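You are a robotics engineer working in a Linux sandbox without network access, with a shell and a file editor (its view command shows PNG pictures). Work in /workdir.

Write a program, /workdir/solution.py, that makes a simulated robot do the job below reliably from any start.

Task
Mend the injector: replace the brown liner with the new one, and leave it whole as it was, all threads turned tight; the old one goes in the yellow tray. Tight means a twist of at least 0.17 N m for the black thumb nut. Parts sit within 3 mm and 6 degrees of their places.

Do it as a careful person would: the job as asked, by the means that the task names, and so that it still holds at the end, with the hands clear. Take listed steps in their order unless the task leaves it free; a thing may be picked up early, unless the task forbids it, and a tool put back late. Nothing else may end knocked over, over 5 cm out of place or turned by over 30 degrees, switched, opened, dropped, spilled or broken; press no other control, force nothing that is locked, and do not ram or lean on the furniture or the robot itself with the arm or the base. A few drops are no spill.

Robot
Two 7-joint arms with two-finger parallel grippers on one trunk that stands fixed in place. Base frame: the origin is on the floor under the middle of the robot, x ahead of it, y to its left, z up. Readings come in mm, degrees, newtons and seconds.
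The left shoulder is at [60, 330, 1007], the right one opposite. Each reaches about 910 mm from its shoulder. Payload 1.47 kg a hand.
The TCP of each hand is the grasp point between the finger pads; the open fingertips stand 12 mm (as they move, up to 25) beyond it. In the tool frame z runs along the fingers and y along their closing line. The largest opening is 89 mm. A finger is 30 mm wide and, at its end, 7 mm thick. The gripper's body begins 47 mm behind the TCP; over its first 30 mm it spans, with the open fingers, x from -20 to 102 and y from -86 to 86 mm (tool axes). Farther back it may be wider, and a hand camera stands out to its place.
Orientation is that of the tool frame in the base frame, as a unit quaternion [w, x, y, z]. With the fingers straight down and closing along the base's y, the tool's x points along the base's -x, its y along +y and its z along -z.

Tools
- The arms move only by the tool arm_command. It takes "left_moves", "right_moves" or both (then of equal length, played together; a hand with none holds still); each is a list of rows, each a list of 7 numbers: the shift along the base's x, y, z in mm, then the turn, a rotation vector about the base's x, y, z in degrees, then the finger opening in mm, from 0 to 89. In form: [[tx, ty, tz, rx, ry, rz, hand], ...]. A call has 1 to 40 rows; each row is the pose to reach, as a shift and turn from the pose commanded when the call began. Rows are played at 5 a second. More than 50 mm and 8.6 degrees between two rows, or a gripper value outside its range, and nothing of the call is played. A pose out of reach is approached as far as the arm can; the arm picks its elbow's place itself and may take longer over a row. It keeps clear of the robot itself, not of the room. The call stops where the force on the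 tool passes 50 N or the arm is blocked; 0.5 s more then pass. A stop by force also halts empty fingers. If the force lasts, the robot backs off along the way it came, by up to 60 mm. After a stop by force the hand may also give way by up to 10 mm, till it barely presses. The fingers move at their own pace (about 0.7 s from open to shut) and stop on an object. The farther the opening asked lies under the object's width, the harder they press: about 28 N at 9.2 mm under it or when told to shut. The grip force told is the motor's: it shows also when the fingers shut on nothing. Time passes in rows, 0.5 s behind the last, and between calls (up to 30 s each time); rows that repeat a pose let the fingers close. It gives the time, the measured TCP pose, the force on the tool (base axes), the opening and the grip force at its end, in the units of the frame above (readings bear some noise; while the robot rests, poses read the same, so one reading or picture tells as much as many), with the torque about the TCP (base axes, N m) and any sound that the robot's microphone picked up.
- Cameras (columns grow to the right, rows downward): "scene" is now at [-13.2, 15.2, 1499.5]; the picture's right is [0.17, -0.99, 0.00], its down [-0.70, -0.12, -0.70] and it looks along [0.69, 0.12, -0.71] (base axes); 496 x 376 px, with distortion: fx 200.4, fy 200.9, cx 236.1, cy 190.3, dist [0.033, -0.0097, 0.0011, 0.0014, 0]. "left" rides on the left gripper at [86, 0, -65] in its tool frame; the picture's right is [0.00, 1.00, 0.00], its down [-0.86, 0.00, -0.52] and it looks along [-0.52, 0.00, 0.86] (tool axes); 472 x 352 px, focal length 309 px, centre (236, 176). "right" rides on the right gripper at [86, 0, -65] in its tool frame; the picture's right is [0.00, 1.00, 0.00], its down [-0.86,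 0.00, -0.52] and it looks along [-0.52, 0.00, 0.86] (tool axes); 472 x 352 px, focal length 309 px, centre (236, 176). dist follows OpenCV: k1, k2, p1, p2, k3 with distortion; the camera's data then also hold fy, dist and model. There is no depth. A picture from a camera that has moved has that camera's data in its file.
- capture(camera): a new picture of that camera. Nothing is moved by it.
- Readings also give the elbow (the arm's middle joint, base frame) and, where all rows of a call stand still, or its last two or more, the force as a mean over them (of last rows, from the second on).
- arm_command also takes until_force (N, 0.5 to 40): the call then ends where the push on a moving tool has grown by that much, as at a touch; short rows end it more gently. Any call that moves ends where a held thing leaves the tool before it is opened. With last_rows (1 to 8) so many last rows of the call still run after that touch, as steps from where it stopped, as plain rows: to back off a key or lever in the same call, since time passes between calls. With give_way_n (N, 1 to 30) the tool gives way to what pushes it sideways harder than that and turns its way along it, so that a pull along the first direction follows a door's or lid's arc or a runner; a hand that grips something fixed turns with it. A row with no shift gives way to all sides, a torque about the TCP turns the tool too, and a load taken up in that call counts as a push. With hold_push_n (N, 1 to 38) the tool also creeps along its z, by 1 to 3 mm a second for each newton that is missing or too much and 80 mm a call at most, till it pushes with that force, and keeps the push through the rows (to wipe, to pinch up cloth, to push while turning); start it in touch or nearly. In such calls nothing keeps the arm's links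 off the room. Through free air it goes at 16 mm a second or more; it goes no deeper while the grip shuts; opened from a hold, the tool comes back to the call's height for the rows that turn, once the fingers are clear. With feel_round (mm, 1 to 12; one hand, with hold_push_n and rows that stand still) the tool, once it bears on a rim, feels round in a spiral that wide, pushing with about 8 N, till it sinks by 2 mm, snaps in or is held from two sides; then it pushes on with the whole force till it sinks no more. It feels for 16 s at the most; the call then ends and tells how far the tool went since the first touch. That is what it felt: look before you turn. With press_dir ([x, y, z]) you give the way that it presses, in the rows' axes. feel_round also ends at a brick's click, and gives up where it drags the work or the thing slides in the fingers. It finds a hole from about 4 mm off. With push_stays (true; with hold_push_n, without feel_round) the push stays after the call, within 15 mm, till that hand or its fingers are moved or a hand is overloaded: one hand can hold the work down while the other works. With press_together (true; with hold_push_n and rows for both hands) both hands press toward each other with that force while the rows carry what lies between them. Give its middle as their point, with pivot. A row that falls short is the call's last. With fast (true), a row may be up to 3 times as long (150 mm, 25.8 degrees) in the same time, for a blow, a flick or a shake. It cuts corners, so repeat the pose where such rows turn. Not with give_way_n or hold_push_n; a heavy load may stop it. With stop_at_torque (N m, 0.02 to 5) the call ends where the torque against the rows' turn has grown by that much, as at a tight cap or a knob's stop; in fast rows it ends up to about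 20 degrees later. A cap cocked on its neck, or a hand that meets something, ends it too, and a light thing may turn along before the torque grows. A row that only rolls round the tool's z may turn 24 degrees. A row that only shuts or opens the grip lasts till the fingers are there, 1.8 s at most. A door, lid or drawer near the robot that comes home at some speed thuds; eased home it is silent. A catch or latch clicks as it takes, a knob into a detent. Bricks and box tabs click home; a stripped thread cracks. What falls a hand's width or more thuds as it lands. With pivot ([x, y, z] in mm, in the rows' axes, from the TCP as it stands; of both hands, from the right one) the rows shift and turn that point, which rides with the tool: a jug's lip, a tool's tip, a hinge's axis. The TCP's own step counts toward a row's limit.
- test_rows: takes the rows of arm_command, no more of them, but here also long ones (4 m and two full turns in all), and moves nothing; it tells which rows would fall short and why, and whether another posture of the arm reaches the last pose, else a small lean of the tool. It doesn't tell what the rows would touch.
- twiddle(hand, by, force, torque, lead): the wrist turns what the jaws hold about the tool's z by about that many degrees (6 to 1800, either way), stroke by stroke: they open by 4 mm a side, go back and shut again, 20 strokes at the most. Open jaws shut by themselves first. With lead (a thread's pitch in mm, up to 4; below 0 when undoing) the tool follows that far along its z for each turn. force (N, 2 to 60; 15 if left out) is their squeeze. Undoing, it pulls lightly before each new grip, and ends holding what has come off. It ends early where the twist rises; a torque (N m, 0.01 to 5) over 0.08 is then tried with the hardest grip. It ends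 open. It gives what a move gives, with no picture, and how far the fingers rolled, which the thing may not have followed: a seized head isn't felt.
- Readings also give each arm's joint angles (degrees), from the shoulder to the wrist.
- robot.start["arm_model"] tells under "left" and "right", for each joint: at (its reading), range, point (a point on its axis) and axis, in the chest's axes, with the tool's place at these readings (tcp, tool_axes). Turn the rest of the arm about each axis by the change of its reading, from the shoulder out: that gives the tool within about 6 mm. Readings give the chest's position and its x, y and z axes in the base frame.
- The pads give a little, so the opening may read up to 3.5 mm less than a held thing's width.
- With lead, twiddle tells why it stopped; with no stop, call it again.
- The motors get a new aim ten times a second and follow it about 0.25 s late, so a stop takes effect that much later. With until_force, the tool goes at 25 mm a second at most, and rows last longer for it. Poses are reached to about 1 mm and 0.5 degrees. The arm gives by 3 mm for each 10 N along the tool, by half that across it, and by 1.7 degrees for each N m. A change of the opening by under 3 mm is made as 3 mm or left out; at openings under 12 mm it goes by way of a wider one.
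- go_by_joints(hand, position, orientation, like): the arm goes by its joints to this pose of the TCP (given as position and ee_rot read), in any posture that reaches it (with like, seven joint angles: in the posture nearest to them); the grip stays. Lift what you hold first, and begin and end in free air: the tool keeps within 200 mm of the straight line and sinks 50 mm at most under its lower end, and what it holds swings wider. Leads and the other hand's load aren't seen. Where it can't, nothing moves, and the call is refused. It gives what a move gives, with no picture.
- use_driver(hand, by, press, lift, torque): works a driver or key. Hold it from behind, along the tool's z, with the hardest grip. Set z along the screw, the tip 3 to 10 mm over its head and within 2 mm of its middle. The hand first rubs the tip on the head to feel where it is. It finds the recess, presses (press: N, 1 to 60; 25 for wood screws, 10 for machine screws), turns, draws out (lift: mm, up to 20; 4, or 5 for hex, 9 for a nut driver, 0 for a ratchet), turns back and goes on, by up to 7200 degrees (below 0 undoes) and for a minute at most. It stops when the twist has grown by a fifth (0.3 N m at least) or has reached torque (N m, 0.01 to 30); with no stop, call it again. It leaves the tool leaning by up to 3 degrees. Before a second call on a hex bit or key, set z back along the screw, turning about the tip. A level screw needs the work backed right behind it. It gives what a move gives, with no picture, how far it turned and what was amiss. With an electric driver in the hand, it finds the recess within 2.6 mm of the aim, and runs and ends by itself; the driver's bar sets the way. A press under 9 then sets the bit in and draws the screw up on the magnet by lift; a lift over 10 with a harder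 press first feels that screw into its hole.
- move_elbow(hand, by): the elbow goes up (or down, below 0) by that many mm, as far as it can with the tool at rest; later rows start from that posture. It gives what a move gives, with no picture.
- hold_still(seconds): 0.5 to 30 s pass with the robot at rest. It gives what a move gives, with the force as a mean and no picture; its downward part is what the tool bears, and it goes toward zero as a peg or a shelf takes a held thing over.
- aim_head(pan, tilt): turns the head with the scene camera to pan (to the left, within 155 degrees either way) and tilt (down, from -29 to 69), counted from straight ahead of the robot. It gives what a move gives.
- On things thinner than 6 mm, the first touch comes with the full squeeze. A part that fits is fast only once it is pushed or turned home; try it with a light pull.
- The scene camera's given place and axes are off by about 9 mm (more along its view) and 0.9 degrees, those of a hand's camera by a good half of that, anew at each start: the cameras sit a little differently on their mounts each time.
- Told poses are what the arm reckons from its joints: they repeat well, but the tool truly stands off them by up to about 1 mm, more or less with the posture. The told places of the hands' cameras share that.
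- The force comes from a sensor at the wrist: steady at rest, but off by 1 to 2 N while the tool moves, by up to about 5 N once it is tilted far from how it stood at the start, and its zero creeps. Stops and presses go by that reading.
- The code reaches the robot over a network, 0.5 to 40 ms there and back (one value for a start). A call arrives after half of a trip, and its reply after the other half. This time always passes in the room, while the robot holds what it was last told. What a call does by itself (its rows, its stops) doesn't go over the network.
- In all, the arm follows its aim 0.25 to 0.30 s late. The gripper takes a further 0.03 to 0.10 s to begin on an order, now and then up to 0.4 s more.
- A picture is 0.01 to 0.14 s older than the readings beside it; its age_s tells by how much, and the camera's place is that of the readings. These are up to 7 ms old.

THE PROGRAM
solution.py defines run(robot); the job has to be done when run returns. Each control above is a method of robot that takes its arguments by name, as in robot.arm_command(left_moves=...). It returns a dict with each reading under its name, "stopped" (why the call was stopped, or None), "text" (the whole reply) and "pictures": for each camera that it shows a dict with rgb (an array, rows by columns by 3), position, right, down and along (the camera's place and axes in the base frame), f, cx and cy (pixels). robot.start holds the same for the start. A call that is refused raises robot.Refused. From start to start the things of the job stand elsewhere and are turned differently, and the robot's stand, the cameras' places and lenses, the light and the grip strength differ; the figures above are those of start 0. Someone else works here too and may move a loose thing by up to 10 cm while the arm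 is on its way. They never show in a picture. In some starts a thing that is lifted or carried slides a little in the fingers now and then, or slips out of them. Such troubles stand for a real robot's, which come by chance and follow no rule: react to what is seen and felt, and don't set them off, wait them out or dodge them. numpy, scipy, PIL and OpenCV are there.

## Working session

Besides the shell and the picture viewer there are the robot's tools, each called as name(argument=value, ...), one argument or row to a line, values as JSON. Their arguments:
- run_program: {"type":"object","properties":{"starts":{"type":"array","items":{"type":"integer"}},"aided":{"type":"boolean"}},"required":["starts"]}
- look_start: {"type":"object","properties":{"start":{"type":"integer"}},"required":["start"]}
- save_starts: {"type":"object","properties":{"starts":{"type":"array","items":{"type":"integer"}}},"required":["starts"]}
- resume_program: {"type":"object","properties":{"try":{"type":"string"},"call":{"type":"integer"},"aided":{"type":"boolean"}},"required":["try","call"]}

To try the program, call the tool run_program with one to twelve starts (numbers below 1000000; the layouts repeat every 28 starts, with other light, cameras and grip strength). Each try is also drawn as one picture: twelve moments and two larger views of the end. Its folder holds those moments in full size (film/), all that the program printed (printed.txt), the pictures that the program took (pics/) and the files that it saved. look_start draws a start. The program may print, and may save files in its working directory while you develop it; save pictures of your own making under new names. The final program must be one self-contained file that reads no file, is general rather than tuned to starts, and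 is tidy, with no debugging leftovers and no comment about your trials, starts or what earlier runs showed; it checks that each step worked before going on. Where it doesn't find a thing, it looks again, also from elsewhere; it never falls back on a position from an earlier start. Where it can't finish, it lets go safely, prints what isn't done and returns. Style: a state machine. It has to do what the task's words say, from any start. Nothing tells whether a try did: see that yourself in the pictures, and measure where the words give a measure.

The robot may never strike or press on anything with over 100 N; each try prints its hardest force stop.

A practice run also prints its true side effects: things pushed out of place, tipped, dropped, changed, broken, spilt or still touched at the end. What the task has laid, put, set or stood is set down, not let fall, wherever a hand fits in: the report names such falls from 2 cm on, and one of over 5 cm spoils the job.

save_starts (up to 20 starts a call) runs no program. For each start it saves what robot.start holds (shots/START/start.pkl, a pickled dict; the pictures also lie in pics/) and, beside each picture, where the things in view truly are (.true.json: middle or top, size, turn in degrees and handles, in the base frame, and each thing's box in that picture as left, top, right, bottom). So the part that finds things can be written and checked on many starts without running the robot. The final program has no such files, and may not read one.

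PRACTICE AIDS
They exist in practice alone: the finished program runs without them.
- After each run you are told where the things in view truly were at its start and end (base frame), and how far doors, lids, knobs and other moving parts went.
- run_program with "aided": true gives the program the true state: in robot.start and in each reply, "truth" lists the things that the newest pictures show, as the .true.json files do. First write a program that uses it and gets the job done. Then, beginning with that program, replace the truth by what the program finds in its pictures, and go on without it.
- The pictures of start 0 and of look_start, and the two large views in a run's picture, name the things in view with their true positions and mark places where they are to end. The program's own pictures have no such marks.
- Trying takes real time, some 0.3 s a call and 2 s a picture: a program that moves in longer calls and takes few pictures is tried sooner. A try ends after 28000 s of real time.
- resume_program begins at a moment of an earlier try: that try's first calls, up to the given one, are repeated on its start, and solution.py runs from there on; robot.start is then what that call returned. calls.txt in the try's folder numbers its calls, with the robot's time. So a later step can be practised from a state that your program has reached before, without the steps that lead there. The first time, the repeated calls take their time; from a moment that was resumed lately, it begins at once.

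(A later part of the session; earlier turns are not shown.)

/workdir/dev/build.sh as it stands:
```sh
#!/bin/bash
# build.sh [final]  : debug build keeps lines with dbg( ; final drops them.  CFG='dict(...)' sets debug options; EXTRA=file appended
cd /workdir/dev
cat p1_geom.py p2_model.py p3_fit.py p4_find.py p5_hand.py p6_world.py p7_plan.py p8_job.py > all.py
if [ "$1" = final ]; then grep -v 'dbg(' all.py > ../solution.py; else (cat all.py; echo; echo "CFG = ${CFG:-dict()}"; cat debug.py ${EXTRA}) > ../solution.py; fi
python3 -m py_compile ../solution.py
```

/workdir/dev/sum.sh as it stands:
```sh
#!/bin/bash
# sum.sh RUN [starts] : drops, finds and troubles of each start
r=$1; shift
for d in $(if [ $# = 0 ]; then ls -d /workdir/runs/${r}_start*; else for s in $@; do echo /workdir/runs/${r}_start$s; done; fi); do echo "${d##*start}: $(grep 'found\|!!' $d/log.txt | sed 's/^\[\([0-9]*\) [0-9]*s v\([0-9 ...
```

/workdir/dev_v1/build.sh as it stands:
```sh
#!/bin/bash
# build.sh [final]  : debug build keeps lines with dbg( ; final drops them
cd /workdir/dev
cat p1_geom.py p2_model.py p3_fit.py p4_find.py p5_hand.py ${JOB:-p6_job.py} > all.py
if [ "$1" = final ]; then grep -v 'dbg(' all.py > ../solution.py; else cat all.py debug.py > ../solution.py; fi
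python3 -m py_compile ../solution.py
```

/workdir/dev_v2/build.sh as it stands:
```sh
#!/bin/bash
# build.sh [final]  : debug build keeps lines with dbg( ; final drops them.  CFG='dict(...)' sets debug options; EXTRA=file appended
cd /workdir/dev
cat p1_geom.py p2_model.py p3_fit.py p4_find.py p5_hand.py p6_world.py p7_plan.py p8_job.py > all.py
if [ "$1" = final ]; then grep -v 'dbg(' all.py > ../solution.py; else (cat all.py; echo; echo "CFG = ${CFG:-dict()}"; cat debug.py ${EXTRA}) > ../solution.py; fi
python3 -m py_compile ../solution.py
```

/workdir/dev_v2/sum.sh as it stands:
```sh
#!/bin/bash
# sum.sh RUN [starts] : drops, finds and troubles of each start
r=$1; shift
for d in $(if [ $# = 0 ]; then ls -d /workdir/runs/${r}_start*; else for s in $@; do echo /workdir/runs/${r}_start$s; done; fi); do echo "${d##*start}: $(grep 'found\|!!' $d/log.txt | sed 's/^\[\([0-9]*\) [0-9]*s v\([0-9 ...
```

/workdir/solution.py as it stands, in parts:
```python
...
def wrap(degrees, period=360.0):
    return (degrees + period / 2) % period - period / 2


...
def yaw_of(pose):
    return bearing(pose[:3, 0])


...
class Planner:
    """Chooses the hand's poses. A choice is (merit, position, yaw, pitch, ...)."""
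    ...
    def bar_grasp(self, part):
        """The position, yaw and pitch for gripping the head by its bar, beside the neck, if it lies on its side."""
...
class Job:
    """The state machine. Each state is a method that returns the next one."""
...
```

```bash
cd /workdir/dev; cat p1_geom.py p2_model.py p5_hand.py
```

```text
from contextlib import suppress
from itertools import product

import cv2
import numpy as np
from scipy.spatial.transform import Rotation

BENCH = 750.0
UP = np.array([0.0, 0.0, 1.0])


# ---------------------------------------------------------------- poses (4 x 4 matrices, mm and degrees)

def shift(x=0.0, y=0.0, z=0.0):
    pose = np.eye(4)
    pose[:3, 3] = x, y, z
    return pose


def turn(x=0.0, y=0.0, z=0.0):
    pose = np.eye(4)
    pose[:3, :3] = Rotation.from_rotvec([x, y, z], degrees=True).as_matrix()
    return pose


def inverse(pose):
    back = np.eye(4)
    back[:3, :3] = pose[:3, :3].T
    back[:3, 3] = -pose[:3, :3].T @ pose[:3, 3]
    return back


def apply(pose, points):
    return np.asarray(points, float) @ pose[:3, :3].T + pose[:3, 3]


def nudge(six):
    return shift(*six[:3]) @ turn(*six[3:])


def rotvec(pose):
    return Rotation.from_matrix(pose[:3, :3]).as_rotvec(degrees=True)


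def bearing(vector):
    return float(np.degrees(np.arctan2(vector[1], vector[0])))


def heading(degrees):
    return np.array([np.cos(np.radians(degrees)), np.sin(np.radians(degrees)), 0.0])


def wrap(degrees, period=360.0):
    return (degrees + period / 2) % period - period / 2


def length(vector):
    return float(np.linalg.norm(vector))


def at(position, height):
    return np.array([position[0], position[1], height], float)


def yaw_of(pose):
    return bearing(pose[:3, 0])


def tilt_of(pose):
    return float(np.degrees(np.arccos(np.clip(pose[2, 2], -1, 1))))


def upright(pose):
    """The pose of standing on the bench at that place."""
    return shift(*at(pose[:3, 3], BENCH)) @ turn(z=yaw_of(pose))


def aligned(pose, other):
    """Of a pose and its half turn, the one whose x is nearer to the other's."""
    return pose @ turn(z=180) if pose[:3, 0] @ other[:3, 0] < 0 else pose


def apart(one, other):
    """The distance between two places as seen from above."""
    return length(np.subtract(one[:2], other[:2]))


# ---------------------------------------------------------------- shapes

def disc(diameter, x=0.0, corners=24):
    angles = np.arange(corners) * 2 * np.pi / corners
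    return np.stack([x + diameter / 2 * np.cos(angles), diameter / 2 * np.sin(angles)], 1)


def slab(long, wide, radius=0.0):
    points = []
    for quarter, (sx, sy) in enumerate([(1, 1), (-1, 1), (-1, -1), (1, -1)]):
        middle = np.array([sx * (long / 2 - radius), sy * (wide / 2 - radius)])
        for angle in np.linspace(0, 90, 5) if radius else [0]:
            points.append(middle + radius * heading(90 * quarter + angle)[:2])
    return np.array(points)


class Prism:
    """A convex outline drawn out from z = low to z = high. A flat one is a mark on a face."""

    def __init__(self, colour, outline, low, high):
        self.colour, self.outline, self.low, self.high = colour, outline, low, high
        sides = np.roll(outline, -1, 0) - outline
        normals = np.stack([sides[:, 1], -sides[:, 0], 0 * sides[:, 0]], 1)
        normals /= np.linalg.norm(normals, axis=1)[:, None]
        self.normals = np.vstack([normals, UP, -UP])
        self.offsets = np.r_[(normals[:, :2] * outline).sum(1), high, -low]
        self.middle = np.r_[outline.mean(0), (low + high) / 2]

    def entry(self, eye, rays, grow=0.0):
        """For each ray, the multiple of it at which it enters the prism (inf for a miss)."""
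        room = self.offsets + grow - self.normals @ eye
        rate = rays @ self.normals.T
        rate[np.abs(rate) < 1e-9] = 1e-9
        reach = room / rate
        enter = np.where(rate < 0, reach, -np.inf).max(1)
        leave = np.where(rate > 0, reach, np.inf).min(1)
        return np.where((enter <= leave + 1e-9) & (leave > 0), enter, np.inf)

    def distance(self, points):
        return (points @ self.normals.T - self.offsets).max(-1)

    def corners(self):
        return np.vstack([np.c_[self.outline, np.full(len(self.outline), z)] for z in (self.low, self.high)])

    def silhouette(self, eye, spacing):
        """Points on the outline seen from the eye, and the outline's direction at each."""
        count = len(self.outline)
        facing = self.normals @ eye > self.offsets
        side, lower, upper = facing[:count], *np.split(self.corners(), 2)
        if self.low == self.high:
            edges = [(upper, np.roll(upper, -1, 0), np.full(count, facing[-2]))]
        else:
            edges = [(upper, np.roll(upper, -1, 0), side != facing[-2]),
                     (lower, np.roll(lower, -1, 0), side != facing[-1]),
                     (lower, upper, side != np.roll(side, 1))]
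        points, tangents = [np.zeros((0, 3))], [np.zeros((0, 3))]
        for starts, ends, used in edges:
            for start, end in zip(starts[used], ends[used]):
                span = length(end - start)
                steps = max(1, int(span / spacing))
                points.append(start + np.outer((np.arange(steps) + 0.5) / steps, end - start))
                tangents.append(np.tile((end - start) / span, (steps, 1)))
        return np.vstack(points), np.vstack(tangents)


def corners_of(shape):
    return np.vstack([prism.corners() for prism in shape])


def edges_of(shape, spacing=4.0):
    """Points along all edges of a shape."""
    points = []
    for prism in shape:
        lower, upper = np.split(prism.corners(), 2)
        for starts, ends in ((lower, upper), (lower, np.roll(lower, 1, 0)), (upper, np.roll(upper, 1, 0))):
            count = int(np.linalg.norm(ends - starts, axis=1).max() / spacing) + 1
            points.append(np.linspace(starts, ends, count, endpoint=False).reshape(-1, 3))
    return np.vstack(points)


def moved(shape, x=0.0, z=0.0):
    return [Prism(prism.colour, prism.outline + [x, 0], prism.low + z, prism.high + z) for prism in shape]


# Each shape stands on z = 0 of its own frame. The injector's bar runs along its x.
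PLATE_TOP, FLANGE_TOP, STUD_TOP, STUD_X, BAR_THICK = 10.5, 76.0, 99.0, 45.0, 10.0
LINER_LENGTH, HOLDER_TOP, HOLDER_FLOOR, TRAY_FLOOR, TRAY_RIM = 78.0, 35.0, 4.0, 4.0, 24.0
BODY = [Prism('teal', slab(150, 120), 0, PLATE_TOP),
        Prism('column', slab(48, 44.5, 3), PLATE_TOP, 68.5),
        Prism('grey', slab(115, 36.5, 9), 68.5, FLANGE_TOP),
        *(Prism('steel', disc(5, x, 8), FLANGE_TOP, STUD_TOP) for x in (STUD_X, -STUD_X))]
HEAD = [Prism('grey', slab(112, 30.2, 8), 0, BAR_THICK), Prism('grey', disc(23), BAR_THICK, 23),
        Prism('green', disc(20.3), 23, 35.5), Prism('red', disc(5.2, 0, 12), 36, 36),
        *(Prism('hole', disc(5.5, x, 12), BAR_THICK, BAR_THICK) for x in (STUD_X, -STUD_X))]
NUT = [Prism('black', disc(13), 0, 6.5), Prism('black', disc(24.4), 6.5, 20)]
RING = [Prism('black', disc(15.7), 0, 8.6)]
OLD_LINER = [Prism('brown', disc(6.35, 0, 12), 0, LINER_LENGTH)]
NEW_LINER = [Prism('blue', disc(6.35, 0, 12), 0, LINER_LENGTH)]
WORKTOP = [Prism('bench', slab(4000, 4000), -100, 0)]
HOLDER = [Prism('white', disc(92), 0, HOLDER_TOP)]
TRAY = [Prism('yellow', slab(130, 110), 0, TRAY_FLOOR),
        *(Prism('yellow', slab(4, 110) + [x, 0], 0, TRAY_RIM) for x in (63, -63)),
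        *(Prism('yellow', slab(130, 4) + [0, y], 0, TRAY_RIM) for y in (53, -53))]
TRAY_OUTSIDE = [Prism('yellow', slab(121, 101, 8), 0, 20.5), Prism('yellow', slab(130, 110, 9), 20.5, 23)]


def fingertip(opening):
    """How far the fingertips stand beyond the TCP."""
    return float(np.interp(opening, [25, 33, 40, 60, 89], [24.7, 24.2, 23.7, 20.6, 11.6]))


def finger_shape(opening, grow=0.0):
    """Pads, ribs and links of both fingers in the tool's frame."""
    tip, shape = fingertip(opening), []
    for side in (1, -1):
        for wide, thick, low, high in ((30, 7, tip - 40, tip), (22, 12.5, tip - 40, tip - 9), (30, 38, -60, tip - 32)):
            outline = slab(wide + 2 * grow, thick + grow) + [0, side * (opening + thick + grow) / 2]
            shape.append(Prism('finger', outline, low, high + grow))
    return shape


def gripper_shape(opening):
    """The fingers and, with some room to spare, the gripper's body and the wrist, in the tool's frame."""
    return finger_shape(opening) + [Prism('body', slab(136, 184) + [41, 0], -77, -43),
                                    Prism('body', slab(160, 184) + [29, 0], -160, -72), Prism('body', slab(120, 120), -320, -160)]


def contrast_table():
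    """The step of colour, as weights of red, green and blue, from a face to what lies beside it."""
    brightness = np.ones(3) / 3
    table = {('red', 'green'): np.array([-0.5, 0.5, 0.0]), ('hole', 'grey'): brightness}
    for dark in ('black', 'teal', 'brown'):
        for light in ('grey', 'bench', 'white', 'yellow'):
            table[dark, light], table[light, dark] = brightness, -brightness
    for light in ('grey', 'bench', 'white'):
        table['green', light] = np.array([0.7, -0.3, 0.0])
        table['blue', light] = np.array([0.7, 0.0, -0.3])
    table['green', 'yellow'] = table['blue', 'yellow'] = np.array([1.0, 0.0, 0.0])
    table['yellow', 'bench'] = np.array([-0.3, 0.0, 1.0])
    table['grey', 'bench'] = np.array([0.6, 0.4, -0.6])
    table['green', 'teal'] = np.array([0.0, -1.0, 0.5])
    table['black', 'teal'] = np.array([0.0, 0.5, 0.5])
    table['blue', 'teal'] = np.array([0.0, 0.0, -1.0])
    table['brown', 'teal'] = np.array([-0.5, 0.25, 0.25])
    return table


CONTRAST = contrast_table()
WEAK_EDGE = 3.0
PIXEL_ORIGIN = -0.5




# ---------------------------------------------------------------- the hand

class Trouble(Exception):
    """A step didn't work."""


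class Slipped(Trouble):
    """The held thing has left the fingers."""


class Hopeless(Trouble):
    """The job can't be finished."""


def stance(position, yaw, pitch=0.0):
    """The tool's pose. At yaw 0 its camera looks along x; a pitch above 0 swings the fingers that way."""
    return shift(*position) @ turn(z=yaw) @ turn(y=180 - pitch)


class Hand:
    """One arm with its gripper and camera. Its yaw is counted on through the range of the last joint."""
    STRETCH, WRIST_BACK, WRIST_ASIDE = 641.0, 247.0, 76.0

    def __init__(self, robot, side):
        self.robot, self.side = robot, side
        self.sense = 1 if side == 'left' else -1
        self.shoulder = np.add(robot.start['chest position'], robot.start['arm_model'][side]['point'][0])
        self.reply = robot.start
        self.opening = 89.0
        self.holding = False
        self.mount = inverse(self.pose) @ Picture(robot.start['pictures'][side]).told

    def reading(self, name):
        return np.array(self.reply[f'{self.side}_{name}'], float)

    @property
    def position(self):
        return self.reading('position')

    @property
    def width(self):
        return float(self.reading('width'))

    @property
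    def pose(self):
        pose = shift(*self.position)
        pose[:3, :3] = Rotation.from_quat(np.roll(self.reading('ee_rot'), -1)).as_matrix()
        return pose

    @property
    def yaw(self):
        expected = self.mid_yaw(self.position) + self.sense * self.reading('joint angles')[6]
        return expected + wrap(bearing(self.pose[:3, 1]) - 90 - expected)

    @property
    def pitch(self):
        fingers = self.pose[:3, 2]
        return float(np.degrees(np.arctan2(fingers @ heading(self.yaw), -fingers[2])))

    @property
    def twist(self):
        return float(self.reading('ft_torque')[2])

    @property
    def contorted(self):
        joints = self.reading('joint angles')
        return abs(joints[2]) > 60 or abs(joints[4]) > 60 or joints[5] < 15

    def mid_yaw(self, position):
        """The yaw at which the last joint stands in the middle of its range."""
        return bearing(position - self.shoulder) + 180 * self.sense

    def easy_yaw(self, position, yaw):
        """Of a yaw and its opposite, the one that suits the last joint."""
        liked = self.mid_yaw(position) - 45 * self.sense
        return liked + wrap(yaw - liked, 180)

    def slack(self, pose):
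        """By how much the arm could stretch beyond this pose."""
        fingers = pose[:3, 2]
        arm = pose[:3, 3] - self.WRIST_BACK * fingers - self.shoulder
        aside = arm - (arm @ fingers) * fingers
        return self.STRETCH - length(arm - self.WRIST_ASIDE * aside / length(aside))

    def within_reach(self, position, spare=12.0, yaw=0.0, pitch=0.0):
        """The nearest place that the hand reaches."""
        position = np.array(position, float)
        while self.slack(stance(position, yaw, pitch)) < spare:
            position = position - heading(bearing(position - self.shoulder))
        return position

    def play(self, rows, **options):
        """Plays rows of shift and turn with the present opening. Tells whether they ran to their end."""
        rows = [[float(value) for value in (*row, self.opening)] for row in rows]
        self.reply = self.robot.arm_command(**{self.side + '_moves': rows}, **options)
        if self.holding and (self.width < self.opening + 2 or 'left the tool' in (self.reply['stopped'] or '')):
            self.holding = False
            raise Slipped('it slipped out of the fingers')
        return not self.reply['stopped']

    def path(self, start, goal, step):
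        """Poses on the straight way between two stances, drawn in where the arm wouldn't reach."""
        spare = min(8.0, *(self.slack(stance(end[:3], *end[3:])) - 0.1 for end in (start, goal)))
        spots = np.array([np.r_[self.within_reach(spot[:3], spare, *spot[3:]), spot[3:]] for spot in np.linspace(start, goal, 100)])
        gaps = np.diff(spots, axis=0)
        effort = np.r_[0, np.cumsum(np.maximum(np.linalg.norm(gaps[:, :3], axis=1) / step, np.linalg.norm(gaps[:, 3:], axis=1) / 8))]
        marks = np.linspace(0, effort[-1], int(effort[-1]) + 2)[1:]
        return np.stack([np.interp(marks, effort, column) for column in spots.T], 1)

    def rows_to(self, spots):
        back = inverse(self.pose)
        return [[*(spot[:3] - self.position), *rotvec(stance(spot[:3], *spot[3:]) @ back)] for spot in spots]

    def can_reach(self, position, yaw, pitch, height):
        """Asks whether the arm can go over to a place at the given height, and down to it."""
        now, over = (np.r_[self.within_reach(at(spot, height), 3, *angles), angles]
                     for spot, angles in ((self.position, (self.yaw, self.pitch)), (position, (yaw, pitch))))
        spots = self.path(now, over, 35.0)
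        rows = self.rows_to([*spots[::len(spots) // 30 + 1], over, np.r_[position, yaw, pitch]])
        reply = self.robot.test_rows(**{self.side + '_moves': [[*map(float, row), self.opening] for row in rows]})
        dbg('test', position, yaw - self.mid_yaw(position), pitch, reply['text'][:300])
        return 'every row is in reach' in reply['text']

    def go(self, position=None, yaw=None, pitch=0.0, step=35.0, within=1.5):
        """Goes to a pose through free air and makes sure that it got there."""
        goal = np.r_[self.position if position is None else position, self.yaw if yaw is None else yaw, pitch]
        for attempt in range(8):
            now = np.r_[self.position, self.yaw, self.pitch]
            off, askew = length((goal - now)[:3]), length((goal - now)[3:])
            if off < (within if attempt < 3 else 1.5) and askew < (0.7 if attempt < 3 else 1.5):
                return
            spots = self.path(now, goal, step)
            rows = self.rows_to(spots[:21])
            if not self.play(rows + rows[-1:] * (len(spots) <= 21)):
                raise Trouble('the hand was stopped on its way')
            if 'out of reach' in self.reply['text'] and length(self.position - goal[:3]) > off - 2 > 0:
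                break
        raise Trouble('a pose is out of reach')

    def slide(self, way, step=10.0, **options):
        """Shifts the hand without turning it. Tells whether it went all the way."""
        way = np.asarray(way, float)
        count = int(np.clip(np.ceil(length(way) / step), 1, 39))
        rows = [[*(way * k / count), 0, 0, 0] for k in range(1, count + 1)]
        return self.play(rows + rows[-1:], **options)

    def touch(self, way, force=2.0, step=1.5):
        """Shifts the hand till it meets something. Tells whether it did."""
        return not self.slide(way, step, until_force=force)

    def roll(self, degrees, step=22.5, opening=None, rise=0.0, **options):
        """Turns the upright hand about its own axis, after setting its fingers and its height or else coming to
        rest. Tells whether it went all the way."""
        count = int(np.ceil(abs(degrees) / step)) or 1
        rows = [[0, 0, rise, 0, 0, degrees * k / count] for k in range(1, count + 1)]
        if opening is not None:
            self.opening, self.holding = opening, False
            return self.play([[0] * 6, [0] * 6, [0, 0, rise, 0, 0, 0]] + rows, **options)
        return self.play(rows + rows[-1:] * 2, **options)

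    def move_to(self, position, force=3.0, step=1.2):
        """Goes toward a place through what may be in the way. Tells by how much it fell short."""
        for attempt in range(4):
            before = self.position
            if not self.touch(position - before, force, step):
                return 0.0
            if attempt and length(self.position - before) < 1.0:
                break
        return length(position - self.position)

    def open_to(self, opening):
        if opening != self.opening:
            self.opening, self.holding = opening, False
            self.play([[0] * 6] * 2)

    def grip(self, width):
        """Shuts the fingers on a thing of this width."""
        self.opening = max(0.0, width - 10)
        self.play([[0] * 6] * 3)
        self.check_grip(width)

    def check_grip(self, width):
        if abs(self.width - width + 0.4) > 2.0:
            raise Trouble(f'the fingers shut to {self.width:.1f} mm instead of {width:.1f}')
        self.holding = True

    def unwind(self, position, yaw):
        """Goes by the joints to a pose with the fingers down, in the plain posture with the elbow up."""
        like = [-self.sense * bearing(position - self.shoulder), 20, 0, 90, 0, 70, self.sense * (yaw - self.mid_yaw(position))]
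        orientation = np.roll(Rotation.from_matrix(stance(position, yaw)[:3, :3]).as_quat(), 1)
        self.reply = self.robot.go_by_joints(hand=self.side, position=[float(value) for value in position],
                                             orientation=orientation.tolist(), like=[float(value) for value in like])

    def look(self):
        picture = Picture(self.robot.capture(camera=self.side)['pictures'][self.side])
        picture.tool = self.pose
        picture.pose = picture.tool @ self.mount
        picture.fingers = placed(finger_shape(self.width, 1.5), picture.tool)
        return picture
```

```bash
cd /workdir/dev; ./build.sh && echo built; grep -i "left_position" ../runs/025_start103/printed.txt | head -2; cat ../runs/025_start103/printed.txt | head -20
```

```text
built
fit: it slipped out of the fingers
search: the head isn't found where the hand can get at it
Not done: the first thumb nut is not in its place; the second thumb nut is not in its place; the head is not in its place; the first thumb nut has not been tightened; the second thumb nut has not been tightened.
```

run_program(
  starts=[103],
  aided=true,
)

```text
start 103: the program ran to its end; ended at 737 s after 364 calls; force stops 0; side effects: none; picture: runs/027_start103/film.png
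truly, at the start (base frame, mm): injector body middle [575.0, 40.0, 799.0], turned -97.0 degrees; new liner middle [633.0, 271.0, 793.0], turned -96.0 degrees; injector head middle [575.0, 40.0, 844.0], turned -97.0 degrees; black thumb nut middle [581.0, 85.0, 846.0], turned -97.0 degrees; black thumb nut middle [570.0, -5.0, 846.0], turned -97.0 degrees; split scrap top [609.0, -172.0, 754.0], turned -118.0 degrees; liner holder middle [633.0, 271.0, 767.0], turned -96.0 degrees; yellow tray middle [609.0, -172.0, 762.0], turned -118.0 degrees
truly, at the end (base frame, mm): injector body middle [576.0, 40.0, 799.0], turned -97.0 degrees; injector head middle [576.0, 39.0, 844.0], turned -97.0 degrees; black thumb nut middle [582.0, 85.0, 846.0], turned -21.0 degrees; black thumb nut middle [570.0, -5.0, 846.0], turned 60.0 degrees; split scrap top [610.0, -172.0, 754.0], turned -119.0 degrees; liner holder middle [633.0, 271.0, 767.0], turned -96.0 degrees
The injector is mended.
```

```bash
cd /workdir/dev; ./sum.sh 027; grep -n "==" ../runs/027_start103/log.txt | tr '\n' '|' | sed 's/the //g'
```

```text
103: 364v48 The injector is mended|
1:[0 0s v-1] == prepare None|2:[2 4s v-1] == survey None|6:[24 24s v10] == unscrew first thumb nut|10:[53 109s v11] == park first thumb nut|13:[60 126s v11] == unscrew second thumb nut|17:[90 208s v12] == park second thumb nut|20:[98 229s v12] == take head|24:[105 241s v13] == park head|27:[112 258s v13] == take seal ring|31:[119 271s v14] == park seal ring|34:[126 288s v14] == take brown liner|39:[135 308s v15] == discard brown liner|49:[151 333s v18] == take new liner|53:[161 353s v20] == fit new liner|59:[175 375s v22] == take seal ring|63:[187 396s v24] == fit seal ring|69:[201 417s v26] == take head|73:[212 437s v28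] == fit head|79:[224 455s v30] == take first thumb nut|83:[236 478s v32] == fit first thumb nut|89:[249 496s v34] == screw first thumb nut|94:[276 575s v36] == take second thumb nut|98:[285 593s v38] == fit second thumb nut|104:[298 608s v40] == screw second thumb nut|109:[323 684s v42] == tighten first thumb nut|125:[344 710s v44] == tighten second thumb nut|135:[359 729s v46] == finish None|140:[364 737s v48] == report None|
```

View /workdir/runs/027_start103/film.png

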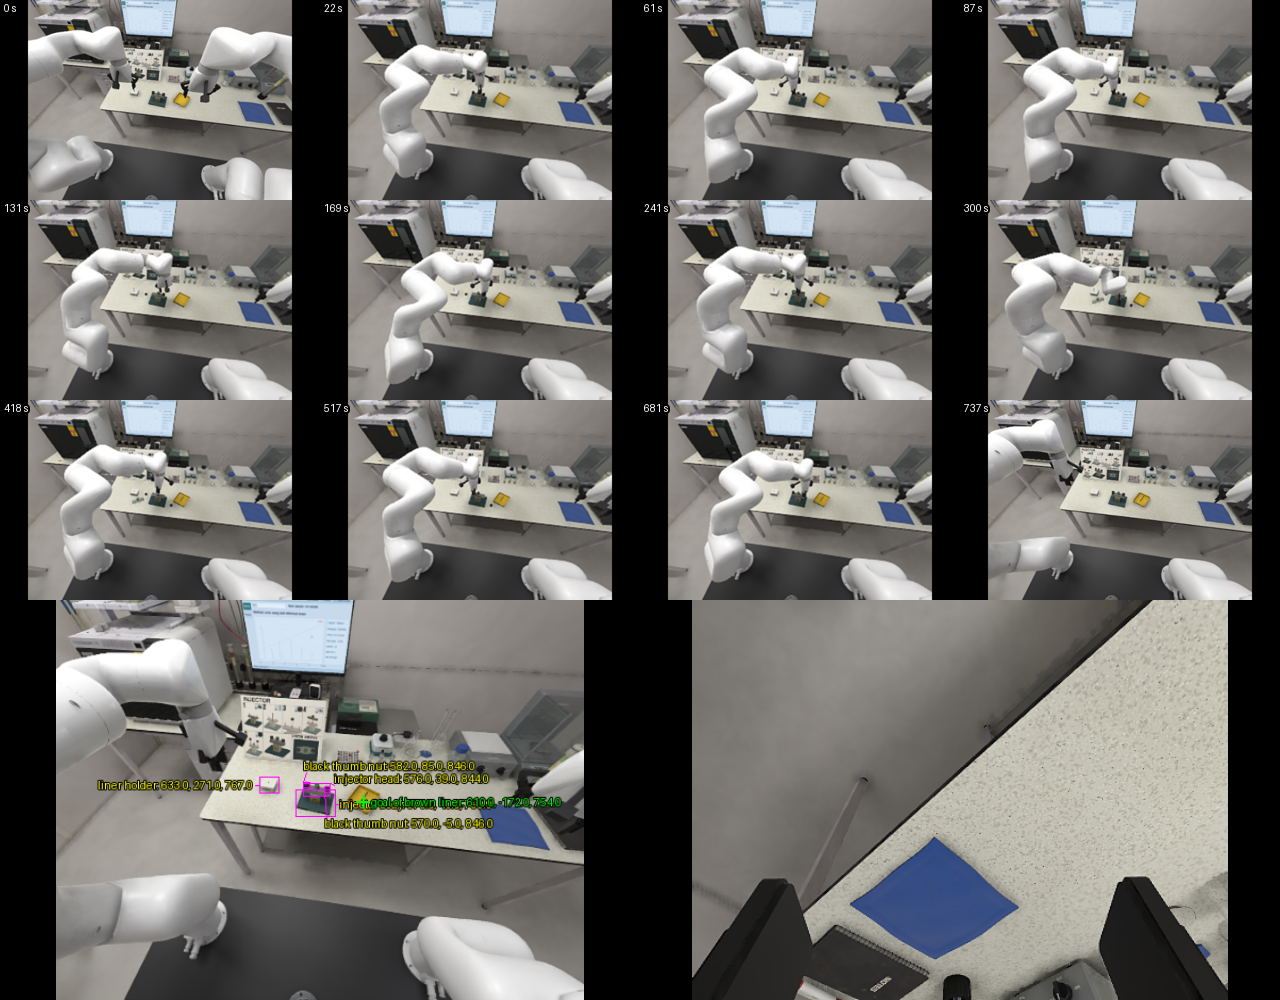

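```bash
cd /workdir/dev; cat > x_bar2.py <<'EOF'

_X = dict(bar=False)
_grasp, _bar = Planner.grasp, Job.take_by_bar
def grasp(self, part, pose, plain, must_gain=False):
    if part is self.world.head and part.place == 'astray' and not _X['bar'] and not must_gain and self.bar_grasp(part): return None
    return _grasp(self, part, pose, plain, must_gain)
def take_by_bar(self):
    _X['bar'] = True
    return _bar(self)
Planner.grasp, Job.take_by_bar = grasp, take_by_bar
EOF
for r in 022 023 024; do ./sum.sh $r | grep -o "^[0-9]*:\|head astray \[[^]]*\] [0-9]*" | tr '\n' ' '; echo; done; grep -n "^CFG" ../runs/02[234]_start6*/solution.py | cut -c1-250 | head
```

```text
56: 58: 59: 61: head astray [593 6 780] 0 63: 65: head astray [616 142 780] 0 67: 69: head astray [530 12 780] 0 70: 75: head astray [622 46 780] 0 77: 81: 
61: 63: head astray [609 -41 772] 25 65: head astray [653 142 775] 13 70: 84: head astray [668 287 849] 52 86: 87: head astray [641 148 777] 10 90: 92: 94: 97: head astray [543 25 780] 0 head astray [595 69 840] 180 head astray [586 83 827] 180 99: 
61: 63: head astray [579 82 856] 13 65: head astray [633 142 804] 47 70: head astray [605 22 846] 0 84: 86: 87: head astray [585 170 778] 11 90: head astray [560 162 780] 0 92: head astray [661 258 764] 90 head astray [667 222 765 ] 90 head astray [682 223 764] 90 head astray [626 245 775] 9 head astray [635 224 776] 9 94: head astray [532 127 775] 11 97: 99: head astray [669 65 768] 125 
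../runs/022_start61/solution.py:1637:CFG = dict(drops=[(2,'park'),(2,'fit')], rows=(2,16), cap=1800)
../runs/022_start63/solution.py:1637:CFG = dict(drops=[(2,'park'),(2,'fit')], rows=(2,16), cap=1800)
../runs/022_start65/solution.py:1637:CFG = dict(drops=[(2,'park'),(2,'fit')], rows=(2,16), cap=1800)
../runs/022_start67/solution.py:1637:CFG = dict(drops=[(2,'park'),(2,'fit')], rows=(2,16), cap=1800)
../runs/022_start69/solution.py:1637:CFG = dict(drops=[(2,'park'),(2,'fit')], rows=(2,16), cap=1800)
../runs/023_start61/solution.py:1653:CFG = dict(drops=[(2,'park')]+[(2,'fit')]*5, rows=(3,18), cap=2400, until='w.old.place=="tray" and w.head.place=="injector"')
../runs/023_start63/solution.py:1653:CFG = dict(drops=[(2,'park')]+[(2,'fit')]*5, rows=(3,18), cap=2400, until='w.old.place=="tray" and w.head.place=="injector"')
../runs/023_start65/solution.py:1653:CFG = dict(drops=[(2,'park')]+[(2,'fit')]*5, rows=(3,18), cap=2400, until='w.old.place=="tray" and w.head.place=="injector"')
../runs/024_start61/solution.py:1685:CFG = dict(drops=[(2,'park')]+[(2,'fit')]*5, rows=(3,18), cap=2400, until='w.old.place=="tray" and w.head.place=="injector"')
../runs/024_start63/solution.py:1685:CFG = dict(drops=[(2,'park')]+[(2,'fit')]*5, rows=(3,18), cap=2400, until='w.old.place=="tray" and w.head.place=="injector"')
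```

```bash
cd /workdir/dev; cat > x_bar.py <<'EOF'

_X = dict(laid=False, bar=False)
_liking, _grasp, _park, _bar, _swings = Planner.liking, Planner.grasp, Job.park, Job.take_by_bar, Planner.swings
def liking(self, part, pose, yaw):
    if part is self.world.head and not _X['laid']: return 100.0 * (abs(wrap(yaw - yaw_of(pose) - 90, 180)) < 5)
    return _liking(self, part, pose, yaw)
def swings(self, part, slant, plain, must_gain):
    if part is self.world.head and not _X['laid']: return [(28.0, -60.0, 0.0)]
    return _swings(self, part, slant, plain, must_gain)
def grasp(self, part, pose, plain, must_gain=False):
    if part is self.world.head and part.place == 'astray' and not _X['bar'] and not must_gain and self.bar_grasp(part): return None
    return _grasp(self, part, pose, plain, must_gain)
def park(self):
    if self.part is self.world.head and not _X['laid']:
        _X['laid'] = True
        Planner.grasp = lambda *a: True
    try: return _park(self)
    finally: Planner.grasp = grasp
def take_by_bar(self):
    _X['bar'] = True
    return _bar(self)
Planner.liking, Planner.grasp, Job.park, Job.take_by_bar, Planner.swings = liking, grasp, park, take_by_bar, swings
EOF
grep "^CFG" ../runs/026_start0/solution.py; CFG="dict(cap=1500, until='w.ring.place==\"hand\"')" EXTRA=x_bar.py ./build.sh && echo built
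```

```text
CFG = dict(cap=1500, until='w.ring.place=="hand"')
built
```

run_program(
  starts=[0,5,9,11,20,103],
  aided=true,
)

```text
start 0: the program ran to its end; ended at 537 s after 228 calls; force stops 0; side effects: none; picture: runs/028_start0/film.png
truly, at the start (base frame, mm): injector body middle [670.0, 250.0, 799.0], turned -100.0 degrees; new liner middle [742.0, 424.0, 793.0], turned -76.0 degrees; injector head middle [670.0, 250.0, 844.0], turned -100.0 degrees; black thumb nut middle [678.0, 294.0, 846.0], turned -100.0 degrees; black thumb nut middle [662.0, 206.0, 846.0], turned -100.0 degrees; split scrap top [714.0, 18.0, 754.0], turned -89.0 degrees; yellow tray middle [714.0, 18.0, 762.0], turned -89.0 degrees; liner holder middle [742.0, 424.0, 767.0], turned -76.0 degrees
truly, at the end (base frame, mm): injector body middle [670.0, 250.0, 799.0], turned -100.0 degrees; injector head middle [595.0, 459.0, 770.0], turned 169.0 degrees; black thumb nut middle [650.0, 130.0, 760.0], turned 47.0 degrees; black thumb nut middle [660.0, 380.0, 760.0], turned -175.0 degrees; split scrap top [714.0, 18.0, 754.0], turned -89.0 degrees
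Not done: the first thumb nut is not in its place; the secon

start 5: the program ran to its end; ended at 775 s after 334 calls; force stops 0; side effects: none; picture: runs/028_start5/film.png
truly, at the start (base frame, mm): injector body middle [549.0, 16.0, 799.0], turned -120.0 degrees; new liner middle [631.0, 223.0, 793.0], turned -82.0 degrees; injector head middle [549.0, 16.0, 844.0], turned -120.0 degrees; black thumb nut middle [571.0, 55.0, 846.0], turned -120.0 degrees; black thumb nut middle [526.0, -23.0, 846.0], turned -120.0 degrees; split scrap top [642.0, -209.0, 754.0], turned -83.0 degrees; liner holder middle [631.0, 223.0, 767.0], turned -82.0 degrees; yellow tray middle [642.0, -209.0, 762.0], turned -83.0 degrees
truly, at the end (base frame, mm): injector body middle [549.0, 15.0, 799.0], turned -120.0 degrees; new liner middle [631.0, 223.0, 793.0], turned -82.0 degrees; injector head middle [531.0, 163.0, 770.0], turned 164.0 degrees; black thumb nut middle [619.0, 120.0, 760.0], turned 135.0 degrees; black thumb nut middle [640.0, -39.0, 760.0], turned 14.0 degrees; split scrap top [642.0, -209.0, 754.0], turned -83.0 degrees; liner holder middle [631.0, 223.0, 767.0], turned -82.0 degrees
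Not done: the first thumb nut is not in its place; the secon

start 9: the program ran to its end; ended at 502 s after 210 calls; force stops 0; side effects: split seal is still touched; picture: runs/028_start9/film.png
truly, at the start (base frame, mm): injector body middle [576.0, 119.0, 799.0], turned -69.0 degrees; new liner middle [670.0, 362.0, 793.0], turned -82.0 degrees; injector head middle [576.0, 119.0, 844.0], turned -69.0 degrees; black thumb nut middle [560.0, 161.0, 846.0], turned -69.0 degrees; black thumb nut middle [592.0, 77.0, 846.0], turned -69.0 degrees; split scrap top [626.0, -100.0, 754.0], turned -82.0 degrees; yellow tray middle [626.0, -100.0, 762.0], turned -82.0 degrees; liner holder middle [670.0, 362.0, 767.0], turned -82.0 degrees
truly, at the end (base frame, mm): injector body middle [576.0, 120.0, 799.0], turned -69.0 degrees; new liner middle [670.0, 362.0, 793.0], turned -82.0 degrees; graphite seal ring middle [576.0, 119.0, 854.0], turned -69.0 degrees; injector head middle [712.0, 164.0, 768.0], turned -15.0 degrees; black thumb nut middle [610.0, -1.0, 760.0], turned 8.0 degrees; black thumb nut middle [601.0, 259.0, 760.0], turned -118.0 degrees; brown liner middle [576.0, 120.0, 805.0], turned -69.0 degrees; split scrap top [626.0, -100.0, 754.0], turned -82.0 degrees; yellow tray middle [626.0, -100.0, 762.0], turned -82.0 degrees; liner holder middle [670.0, 362.0, 767.0], turned -82.0 degrees; preparation rack middle [940.0, 0.0, 761.0], turned -90.0 degrees; headspace cap middle [905.0, -110.0, 821.0], turned -90.0 degrees; headspace vial middle [905.0, -110.0, 787.0], turned -90.0 degrees; headspace cap middle [913.0, -162.0, 821.0], turned -90.0 degrees; injector leaflet middle [970.0, 343.0, 883.0], turned -86.0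 degrees; headspace vial middle [913.0, -162.0, 787.0], turned -90.0 degrees
enough

start 11: the program ran to its end; ended at 399 s after 189 calls; force stops 0; side effects: split head on the floor; picture: runs/028_start11/film.png
truly, at the start (base frame, mm): injector body middle [651.0, 209.0, 799.0], turned -142.0 degrees; new liner middle [671.0, 353.0, 793.0], turned -90.0 degrees; injector head middle [651.0, 209.0, 844.0], turned -142.0 degrees; black thumb nut middle [686.0, 237.0, 846.0], turned -142.0 degrees; black thumb nut middle [615.0, 182.0, 846.0], turned -142.0 degrees; split scrap top [683.0, -38.0, 754.0], turned -75.0 degrees; liner holder middle [671.0, 353.0, 767.0], turned -90.0 degrees; yellow tray middle [683.0, -38.0, 762.0], turned -75.0 degrees
truly, at the end (base frame, mm): injector body middle [651.0, 209.0, 799.0], turned -142.0 degrees; new liner middle [671.0, 353.0, 793.0], turned -90.0 degrees; black thumb nut middle [590.0, 90.0, 760.0], turned 22.0 degrees; black thumb nut middle [681.0, 99.0, 760.0], turned 57.0 degrees; split scrap top [683.0, -38.0, 754.0], turned -75.0 degrees; liner holder middle [671.0, 353.0, 767.0], turned -90.0 degrees
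Not done: the first thumb nut is not in its place; the secon

start 20: the program ran to its end; ended at 522 s after 233 calls; force stops 0; side effects: split seal is still touched; picture: runs/028_start20/film.png
truly, at the start (base frame, mm): injector body middle [695.0, 62.0, 799.0], turned -59.0 degrees; new liner middle [691.0, 269.0, 793.0], turned -89.0 degrees; injector head middle [695.0, 62.0, 844.0], turned -59.0 degrees; black thumb nut middle [672.0, 101.0, 846.0], turned -59.0 degrees; black thumb nut middle [718.0, 23.0, 846.0], turned -59.0 degrees; split scrap top [631.0, -173.0, 754.0], turned -99.0 degrees; liner holder middle [691.0, 269.0, 767.0], turned -89.0 degrees; yellow tray middle [631.0, -173.0, 762.0], turned -99.0 degrees
truly, at the end (base frame, mm): injector body middle [660.0, 77.0, 799.0], turned -59.0 degrees; new liner middle [691.0, 269.0, 793.0], turned -89.0 degrees; graphite seal ring middle [660.0, 77.0, 855.0], turned -59.0 degrees; injector head middle [579.0, 183.0, 768.0], turned -151.0 degrees; black thumb nut middle [570.0, 20.0, 760.0], turned 45.0 degrees; black thumb nut middle [600.0, -32.0, 760.0], turned 93.0 degrees; brown liner middle [660.0, 77.0, 805.0], turned -59.0 degrees; split scrap top [631.0, -173.0, 754.0], turned -99.0 degrees; liner holder middle [691.0, 269.0, 767.0], turned -89.0 degrees; yellow tray middle [631.0, -173.0, 762.0], turned -99.0 degrees; preparation rack middle [940.0, -100.0, 761.0], turned -90.0 degrees; injector leaflet middle [976.0, 273.0, 883.0], turned -89.0 degrees; headspace cap middle [905.0, -210.0, 821.0], turned -90.0 degrees; headspace vial middle [905.0, -210.0, 787.0], turned -90.0 degrees; headspace cap middle [913.0, -262.0, 821.0], turned -90.0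 degrees; headspace vial middle [913.0, -262.0, 787.0], turned -90.0 degrees
enough

start 103: the program ran to its end; ended at 576 s after 270 calls; force stops 0; side effects: split seal is still touched; picture: runs/028_start103/film.png
truly, at the start (base frame, mm): injector body middle [575.0, 40.0, 799.0], turned -97.0 degrees; new liner middle [633.0, 271.0, 793.0], turned -96.0 degrees; injector head middle [575.0, 40.0, 844.0], turned -97.0 degrees; black thumb nut middle [581.0, 85.0, 846.0], turned -97.0 degrees; black thumb nut middle [570.0, -5.0, 846.0], turned -97.0 degrees; split scrap top [609.0, -172.0, 754.0], turned -118.0 degrees; liner holder middle [633.0, 271.0, 767.0], turned -96.0 degrees; yellow tray middle [609.0, -172.0, 762.0], turned -118.0 degrees
truly, at the end (base frame, mm): injector body middle [575.0, 40.0, 799.0], turned -97.0 degrees; graphite seal ring middle [575.0, 40.0, 854.0], turned -97.0 degrees; injector head middle [614.0, 169.0, 768.0], turned -20.0 degrees; black thumb nut middle [680.0, 31.0, 760.0], turned -60.0 degrees; black thumb nut middle [529.0, -80.0, 760.0], turned 78.0 degrees; brown liner middle [575.0, 40.0, 805.0], turned -97.0 degrees; split scrap top [609.0, -172.0, 754.0], turned -118.0 degrees; yellow tray middle [609.0, -172.0, 762.0], turned -118.0 degrees; liner holder middle [633.0, 271.0, 767.0], turned -96.0 degrees; preparation rack middle [890.0, -100.0, 761.0], turned -90.0 degrees; headspace vial middle [855.0, -210.0, 787.0], turned -90.0 degrees; injector leaflet middle [925.0, 252.0, 883.0], turned -90.0 degrees; headspace vial middle [863.0, -262.0, 787.0], turned -90.0 degrees
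enough
```

```bash
cd /workdir/dev; ./sum.sh 028; for s in 0 5 9 11 20 103; do echo "-- $s"; grep "==" ../runs/028_start$s/log.txt | tail -n +7 | sed 's/the //g; s/== //; s/ [0-9]*s v[0-9]*//' | tr '\n' '|'; echo; done
```

```text
0: 151v25 head astray [595 459 770 ] 151 -10|176v37 head astray [595 459 770] 151 -14|226v61 search: head isn't where hand can get at it|228v61 Not done: first thumb nut is not in its place; second thumb nut|
103: 138v21 head bench [614 169 768 ] 0 0|156v29 first thumb nut astray [654 116 762] 90 -25|191v37 first thumb nut astray [523 224 761] 49 -13|204v37 park: slip|224v45 first thumb nut astray [466 -49 762] 90 153|259v53 first thumb nut bench [680 31 760 ] 0 0|
11: 186v45 search: head isn't where hand can get at it|189v45 Not done: first thumb nut is not in its place; second thumb nut|
20: 154v24 head astray [587 256 765] 90 171|192v32 head astray [586 225 765] 90 -123|225v40 head bench [579 183 768 ] 0 0|
5: 156v29 head astray [532 162 770 ] 152 148|224v61 head astray [542 155 792] 27 -33|229v61 take: fingers shut to 11 mm instead of 22|265v77 head astray [532 162 769] 152 146|332v109 search: head isn't where hand can get at it|334v109 Not done: first thumb nut is not in its place; second thumb nu|
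9: 136v21 head astray [554 289 765] 90 153|169v29 head astray [682 192 764] 90 32|203v37 head bench [711 165 768 ] 0 0|
-- 0
[105] take head|[116] park head|[125] search head|[226] give_up head|[228] report None|
-- 5
[101] take head|[111] park head|[121] search head|[224] take head|[229] recover head|[231] search head|[332] give_up head|[334] report None|
-- 9
[99] take head|[109] park head|[118] search head|[136] take head|[137] take_by_bar head|[142] park head|[151] search head|[169] take head|[175] park head|[185] search head|[203] take seal ring|
-- 11
[97] take head|[109] park head|[119] search head|[186] give_up head|[189] report None|
-- 20
[105] park second thumb nut|[113] take head|[123] park head|[135] search head|[156] take head|[158] take_by_bar head|[164] park head|[174] search head|[192] take head|[198] park head|[207] search head|[225] take seal ring|
-- 103
[99] take head|[109] park head|[119] search head|[138] search first thumb nut|[156] take first thumb nut|[163] park first thumb nut|[173] search first thumb nut|[192] take first thumb nut|[200] park first thumb nut|[204] recover first thumb nut|[206] search first thumb nut|[225] take first thumb nut|[232] park first thumb nut|[241] search first thumb nut|[259] take seal ring|
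```

```bash
cd /workdir/dev; grep -B6 -A12 "isn't seen in its place" ../runs/023_start63/log.txt | cut -c1-160; cat t_see.py; cat off.py; grep -h "the new liner injector" ../runs/02[0-8]*/log.txt | awk '{print $(NF-1), $NF}' | sort -n | head -20 | tr '\n' '|'
```

```text
[183 384s v29] the injector [-0.1  0.4  0.1] 0.98 193
[183 384s v29] the new liner hand [ 0.   0.2 -0.   0.  -0.  -0. ] 0.6 38
[192 398s v29] gap 8.07 [-0.8  0.4  0.2]
[193 401s v29] pushed -0.13 [-4.5  1.7  4.3]
[197 405s v30] the injector [ 0.2 -0.3 -0. ] 0.96 244
[197 405s v30] the new liner injector [ 0.   0.1 -0.1 -0.   0.  -0. ] 0.5 16
[197 405s v30] !! fit: the new liner isn't seen in its place
[197 405s v30] == recover the new liner
[198 406s v30] == search the new liner
[208 418s v34] again injector 0.79 [ 0.  -0.3  0. ] -0.62
[208 418s v34] the injector [-0.2  0.1  0.7] 0.95 928
[208 418s v34] again tray 0.81 [ 2.8 -7.4  0. ] -1.18
[208 418s v34] the tray [0.7 3.5 1.5] 0.57 185
[208 418s v34] again rod 0.28 [632.  48. 750.]
[208 418s v34] speck [574.  78. 829.] 0.95 -0.0
[216 429s v38] the injector [ 0.  -0.1 -0. ] 0.94 835
[216 429s v38] the new liner lost [ 0.6 -0.1 -1.1  0.   0.   0. ] 0.73 88
[216 429s v38] == take the seal ring
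[221 435s v40] the seal ring bench [ 0.4 -0.1 -0.   0.  -0.  -0. ] 1.0 68
exec(open('/workdir/dev/off.py').read())
# t_see.py run:v[:name] ... crops round the true part in four pictures ending at v
ims=[]
for a in sys.argv[1:]:
    run,v,*n=a.split(':'); v=int(v); name=n[0] if n else 'injector head'
    ps=[load(f'/workdir/runs/{run}/v{k:03d}.pkl') for k in range(v-3,v+1)]
    ts=[t for p in ps for t in true(p,name)]; t=ts[-1]; print(run,v,t['centre'],'yaw',t['yaw'],'tilt',t['tilt'])
    for p in ps:
        c=np.clip(p.project(np.array(t['centre'],float)),0,[471,351]); x,y=int(c[0]),int(c[1])
        ims.append(cv2.resize(np.pad(p.rgb.astype('u1'),((120,120),(120,120),(0,0)))[y:y+240,x:x+240],None,fx=1.2,fy=1.2,interpolation=cv2.INTER_CUBIC))
save(ims,4)
def dbg(*a): print(*a)
import pickle,glob,sys,time
for f in('p1_geom','p2_model','p3_fit','p4_find','p5_hand','p6_world','p7_plan','p8_job'): exec(open(f'/workdir/dev/{f}.py').read())
np.set_printoptions(precision=2,suppress=True,linewidth=170)
def load(f,mount=None):
    d=pickle.load(open(f,'rb')); p=Picture(d['data']); p.tool=d['tool']; p.mount=d['mount'] if mount is None else mount
    p.pose=p.tool@p.mount; p.fingers=placed(finger_shape(d['width'],1.5),p.tool); p.truth=[t for t in d['truth'] or [] if 'centre' in t]; p.width=d['width']; return p
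def true(p,name):
    return [t for t in p.truth or [] if t['name']==name]
def draw(p,scene,sc=3,crop=None):
    im=cv2.resize(p.rgb.astype('u1'),None,fx=sc,fy=sc,interpolation=cv2.INTER_CUBIC)
    for pr,pose in scene:
        eye=apply(inverse(pose),p.pose[:3,3]); pts,_=pr.silhouette(eye,1.5)
        top=np.vstack([np.linspace(a,b,max(2,int(length(a-b)/2))) for a,b in zip(pr.outline,np.roll(pr.outline,1,0))])
        pts=np.vstack([pts,np.c_[top,np.full(len(top),pr.high)]])
        for u,v in (p.project(apply(pose,pts))+0.5)*sc-0.5: cv2.circle(im,(int(round(u)),int(round(v))),1 if sc>4 else 0,(255,0,255),-1)
    if crop: im=im[crop[1]*sc:crop[3]*sc,crop[0]*sc:crop[2]*sc]
    return im
def save(ims,cols,name='/tmp/a.png'):
    while len(ims)%cols: ims.append(ims[0]*0)
    cv2.imwrite(name,np.vstack([np.hstack(ims[i:i+cols]) for i in range(0,len(ims),cols)])[...,::-1])
WHOLE=BODY+moved(HEAD,0,76)+moved(NUT,45,86)+moved(NUT,-45,86)
0.41 12|0.5 16|0.59 19|0.63 19|0.65 20|0.67 20|0.67 20|0.7 21|0.7 21|0.7 21|0.71 22|0.72 23|0.72 23|0.72 23|0.72 23|0.73 22|0.73 22|0.73 22|0.73 22|0.73 22|
```

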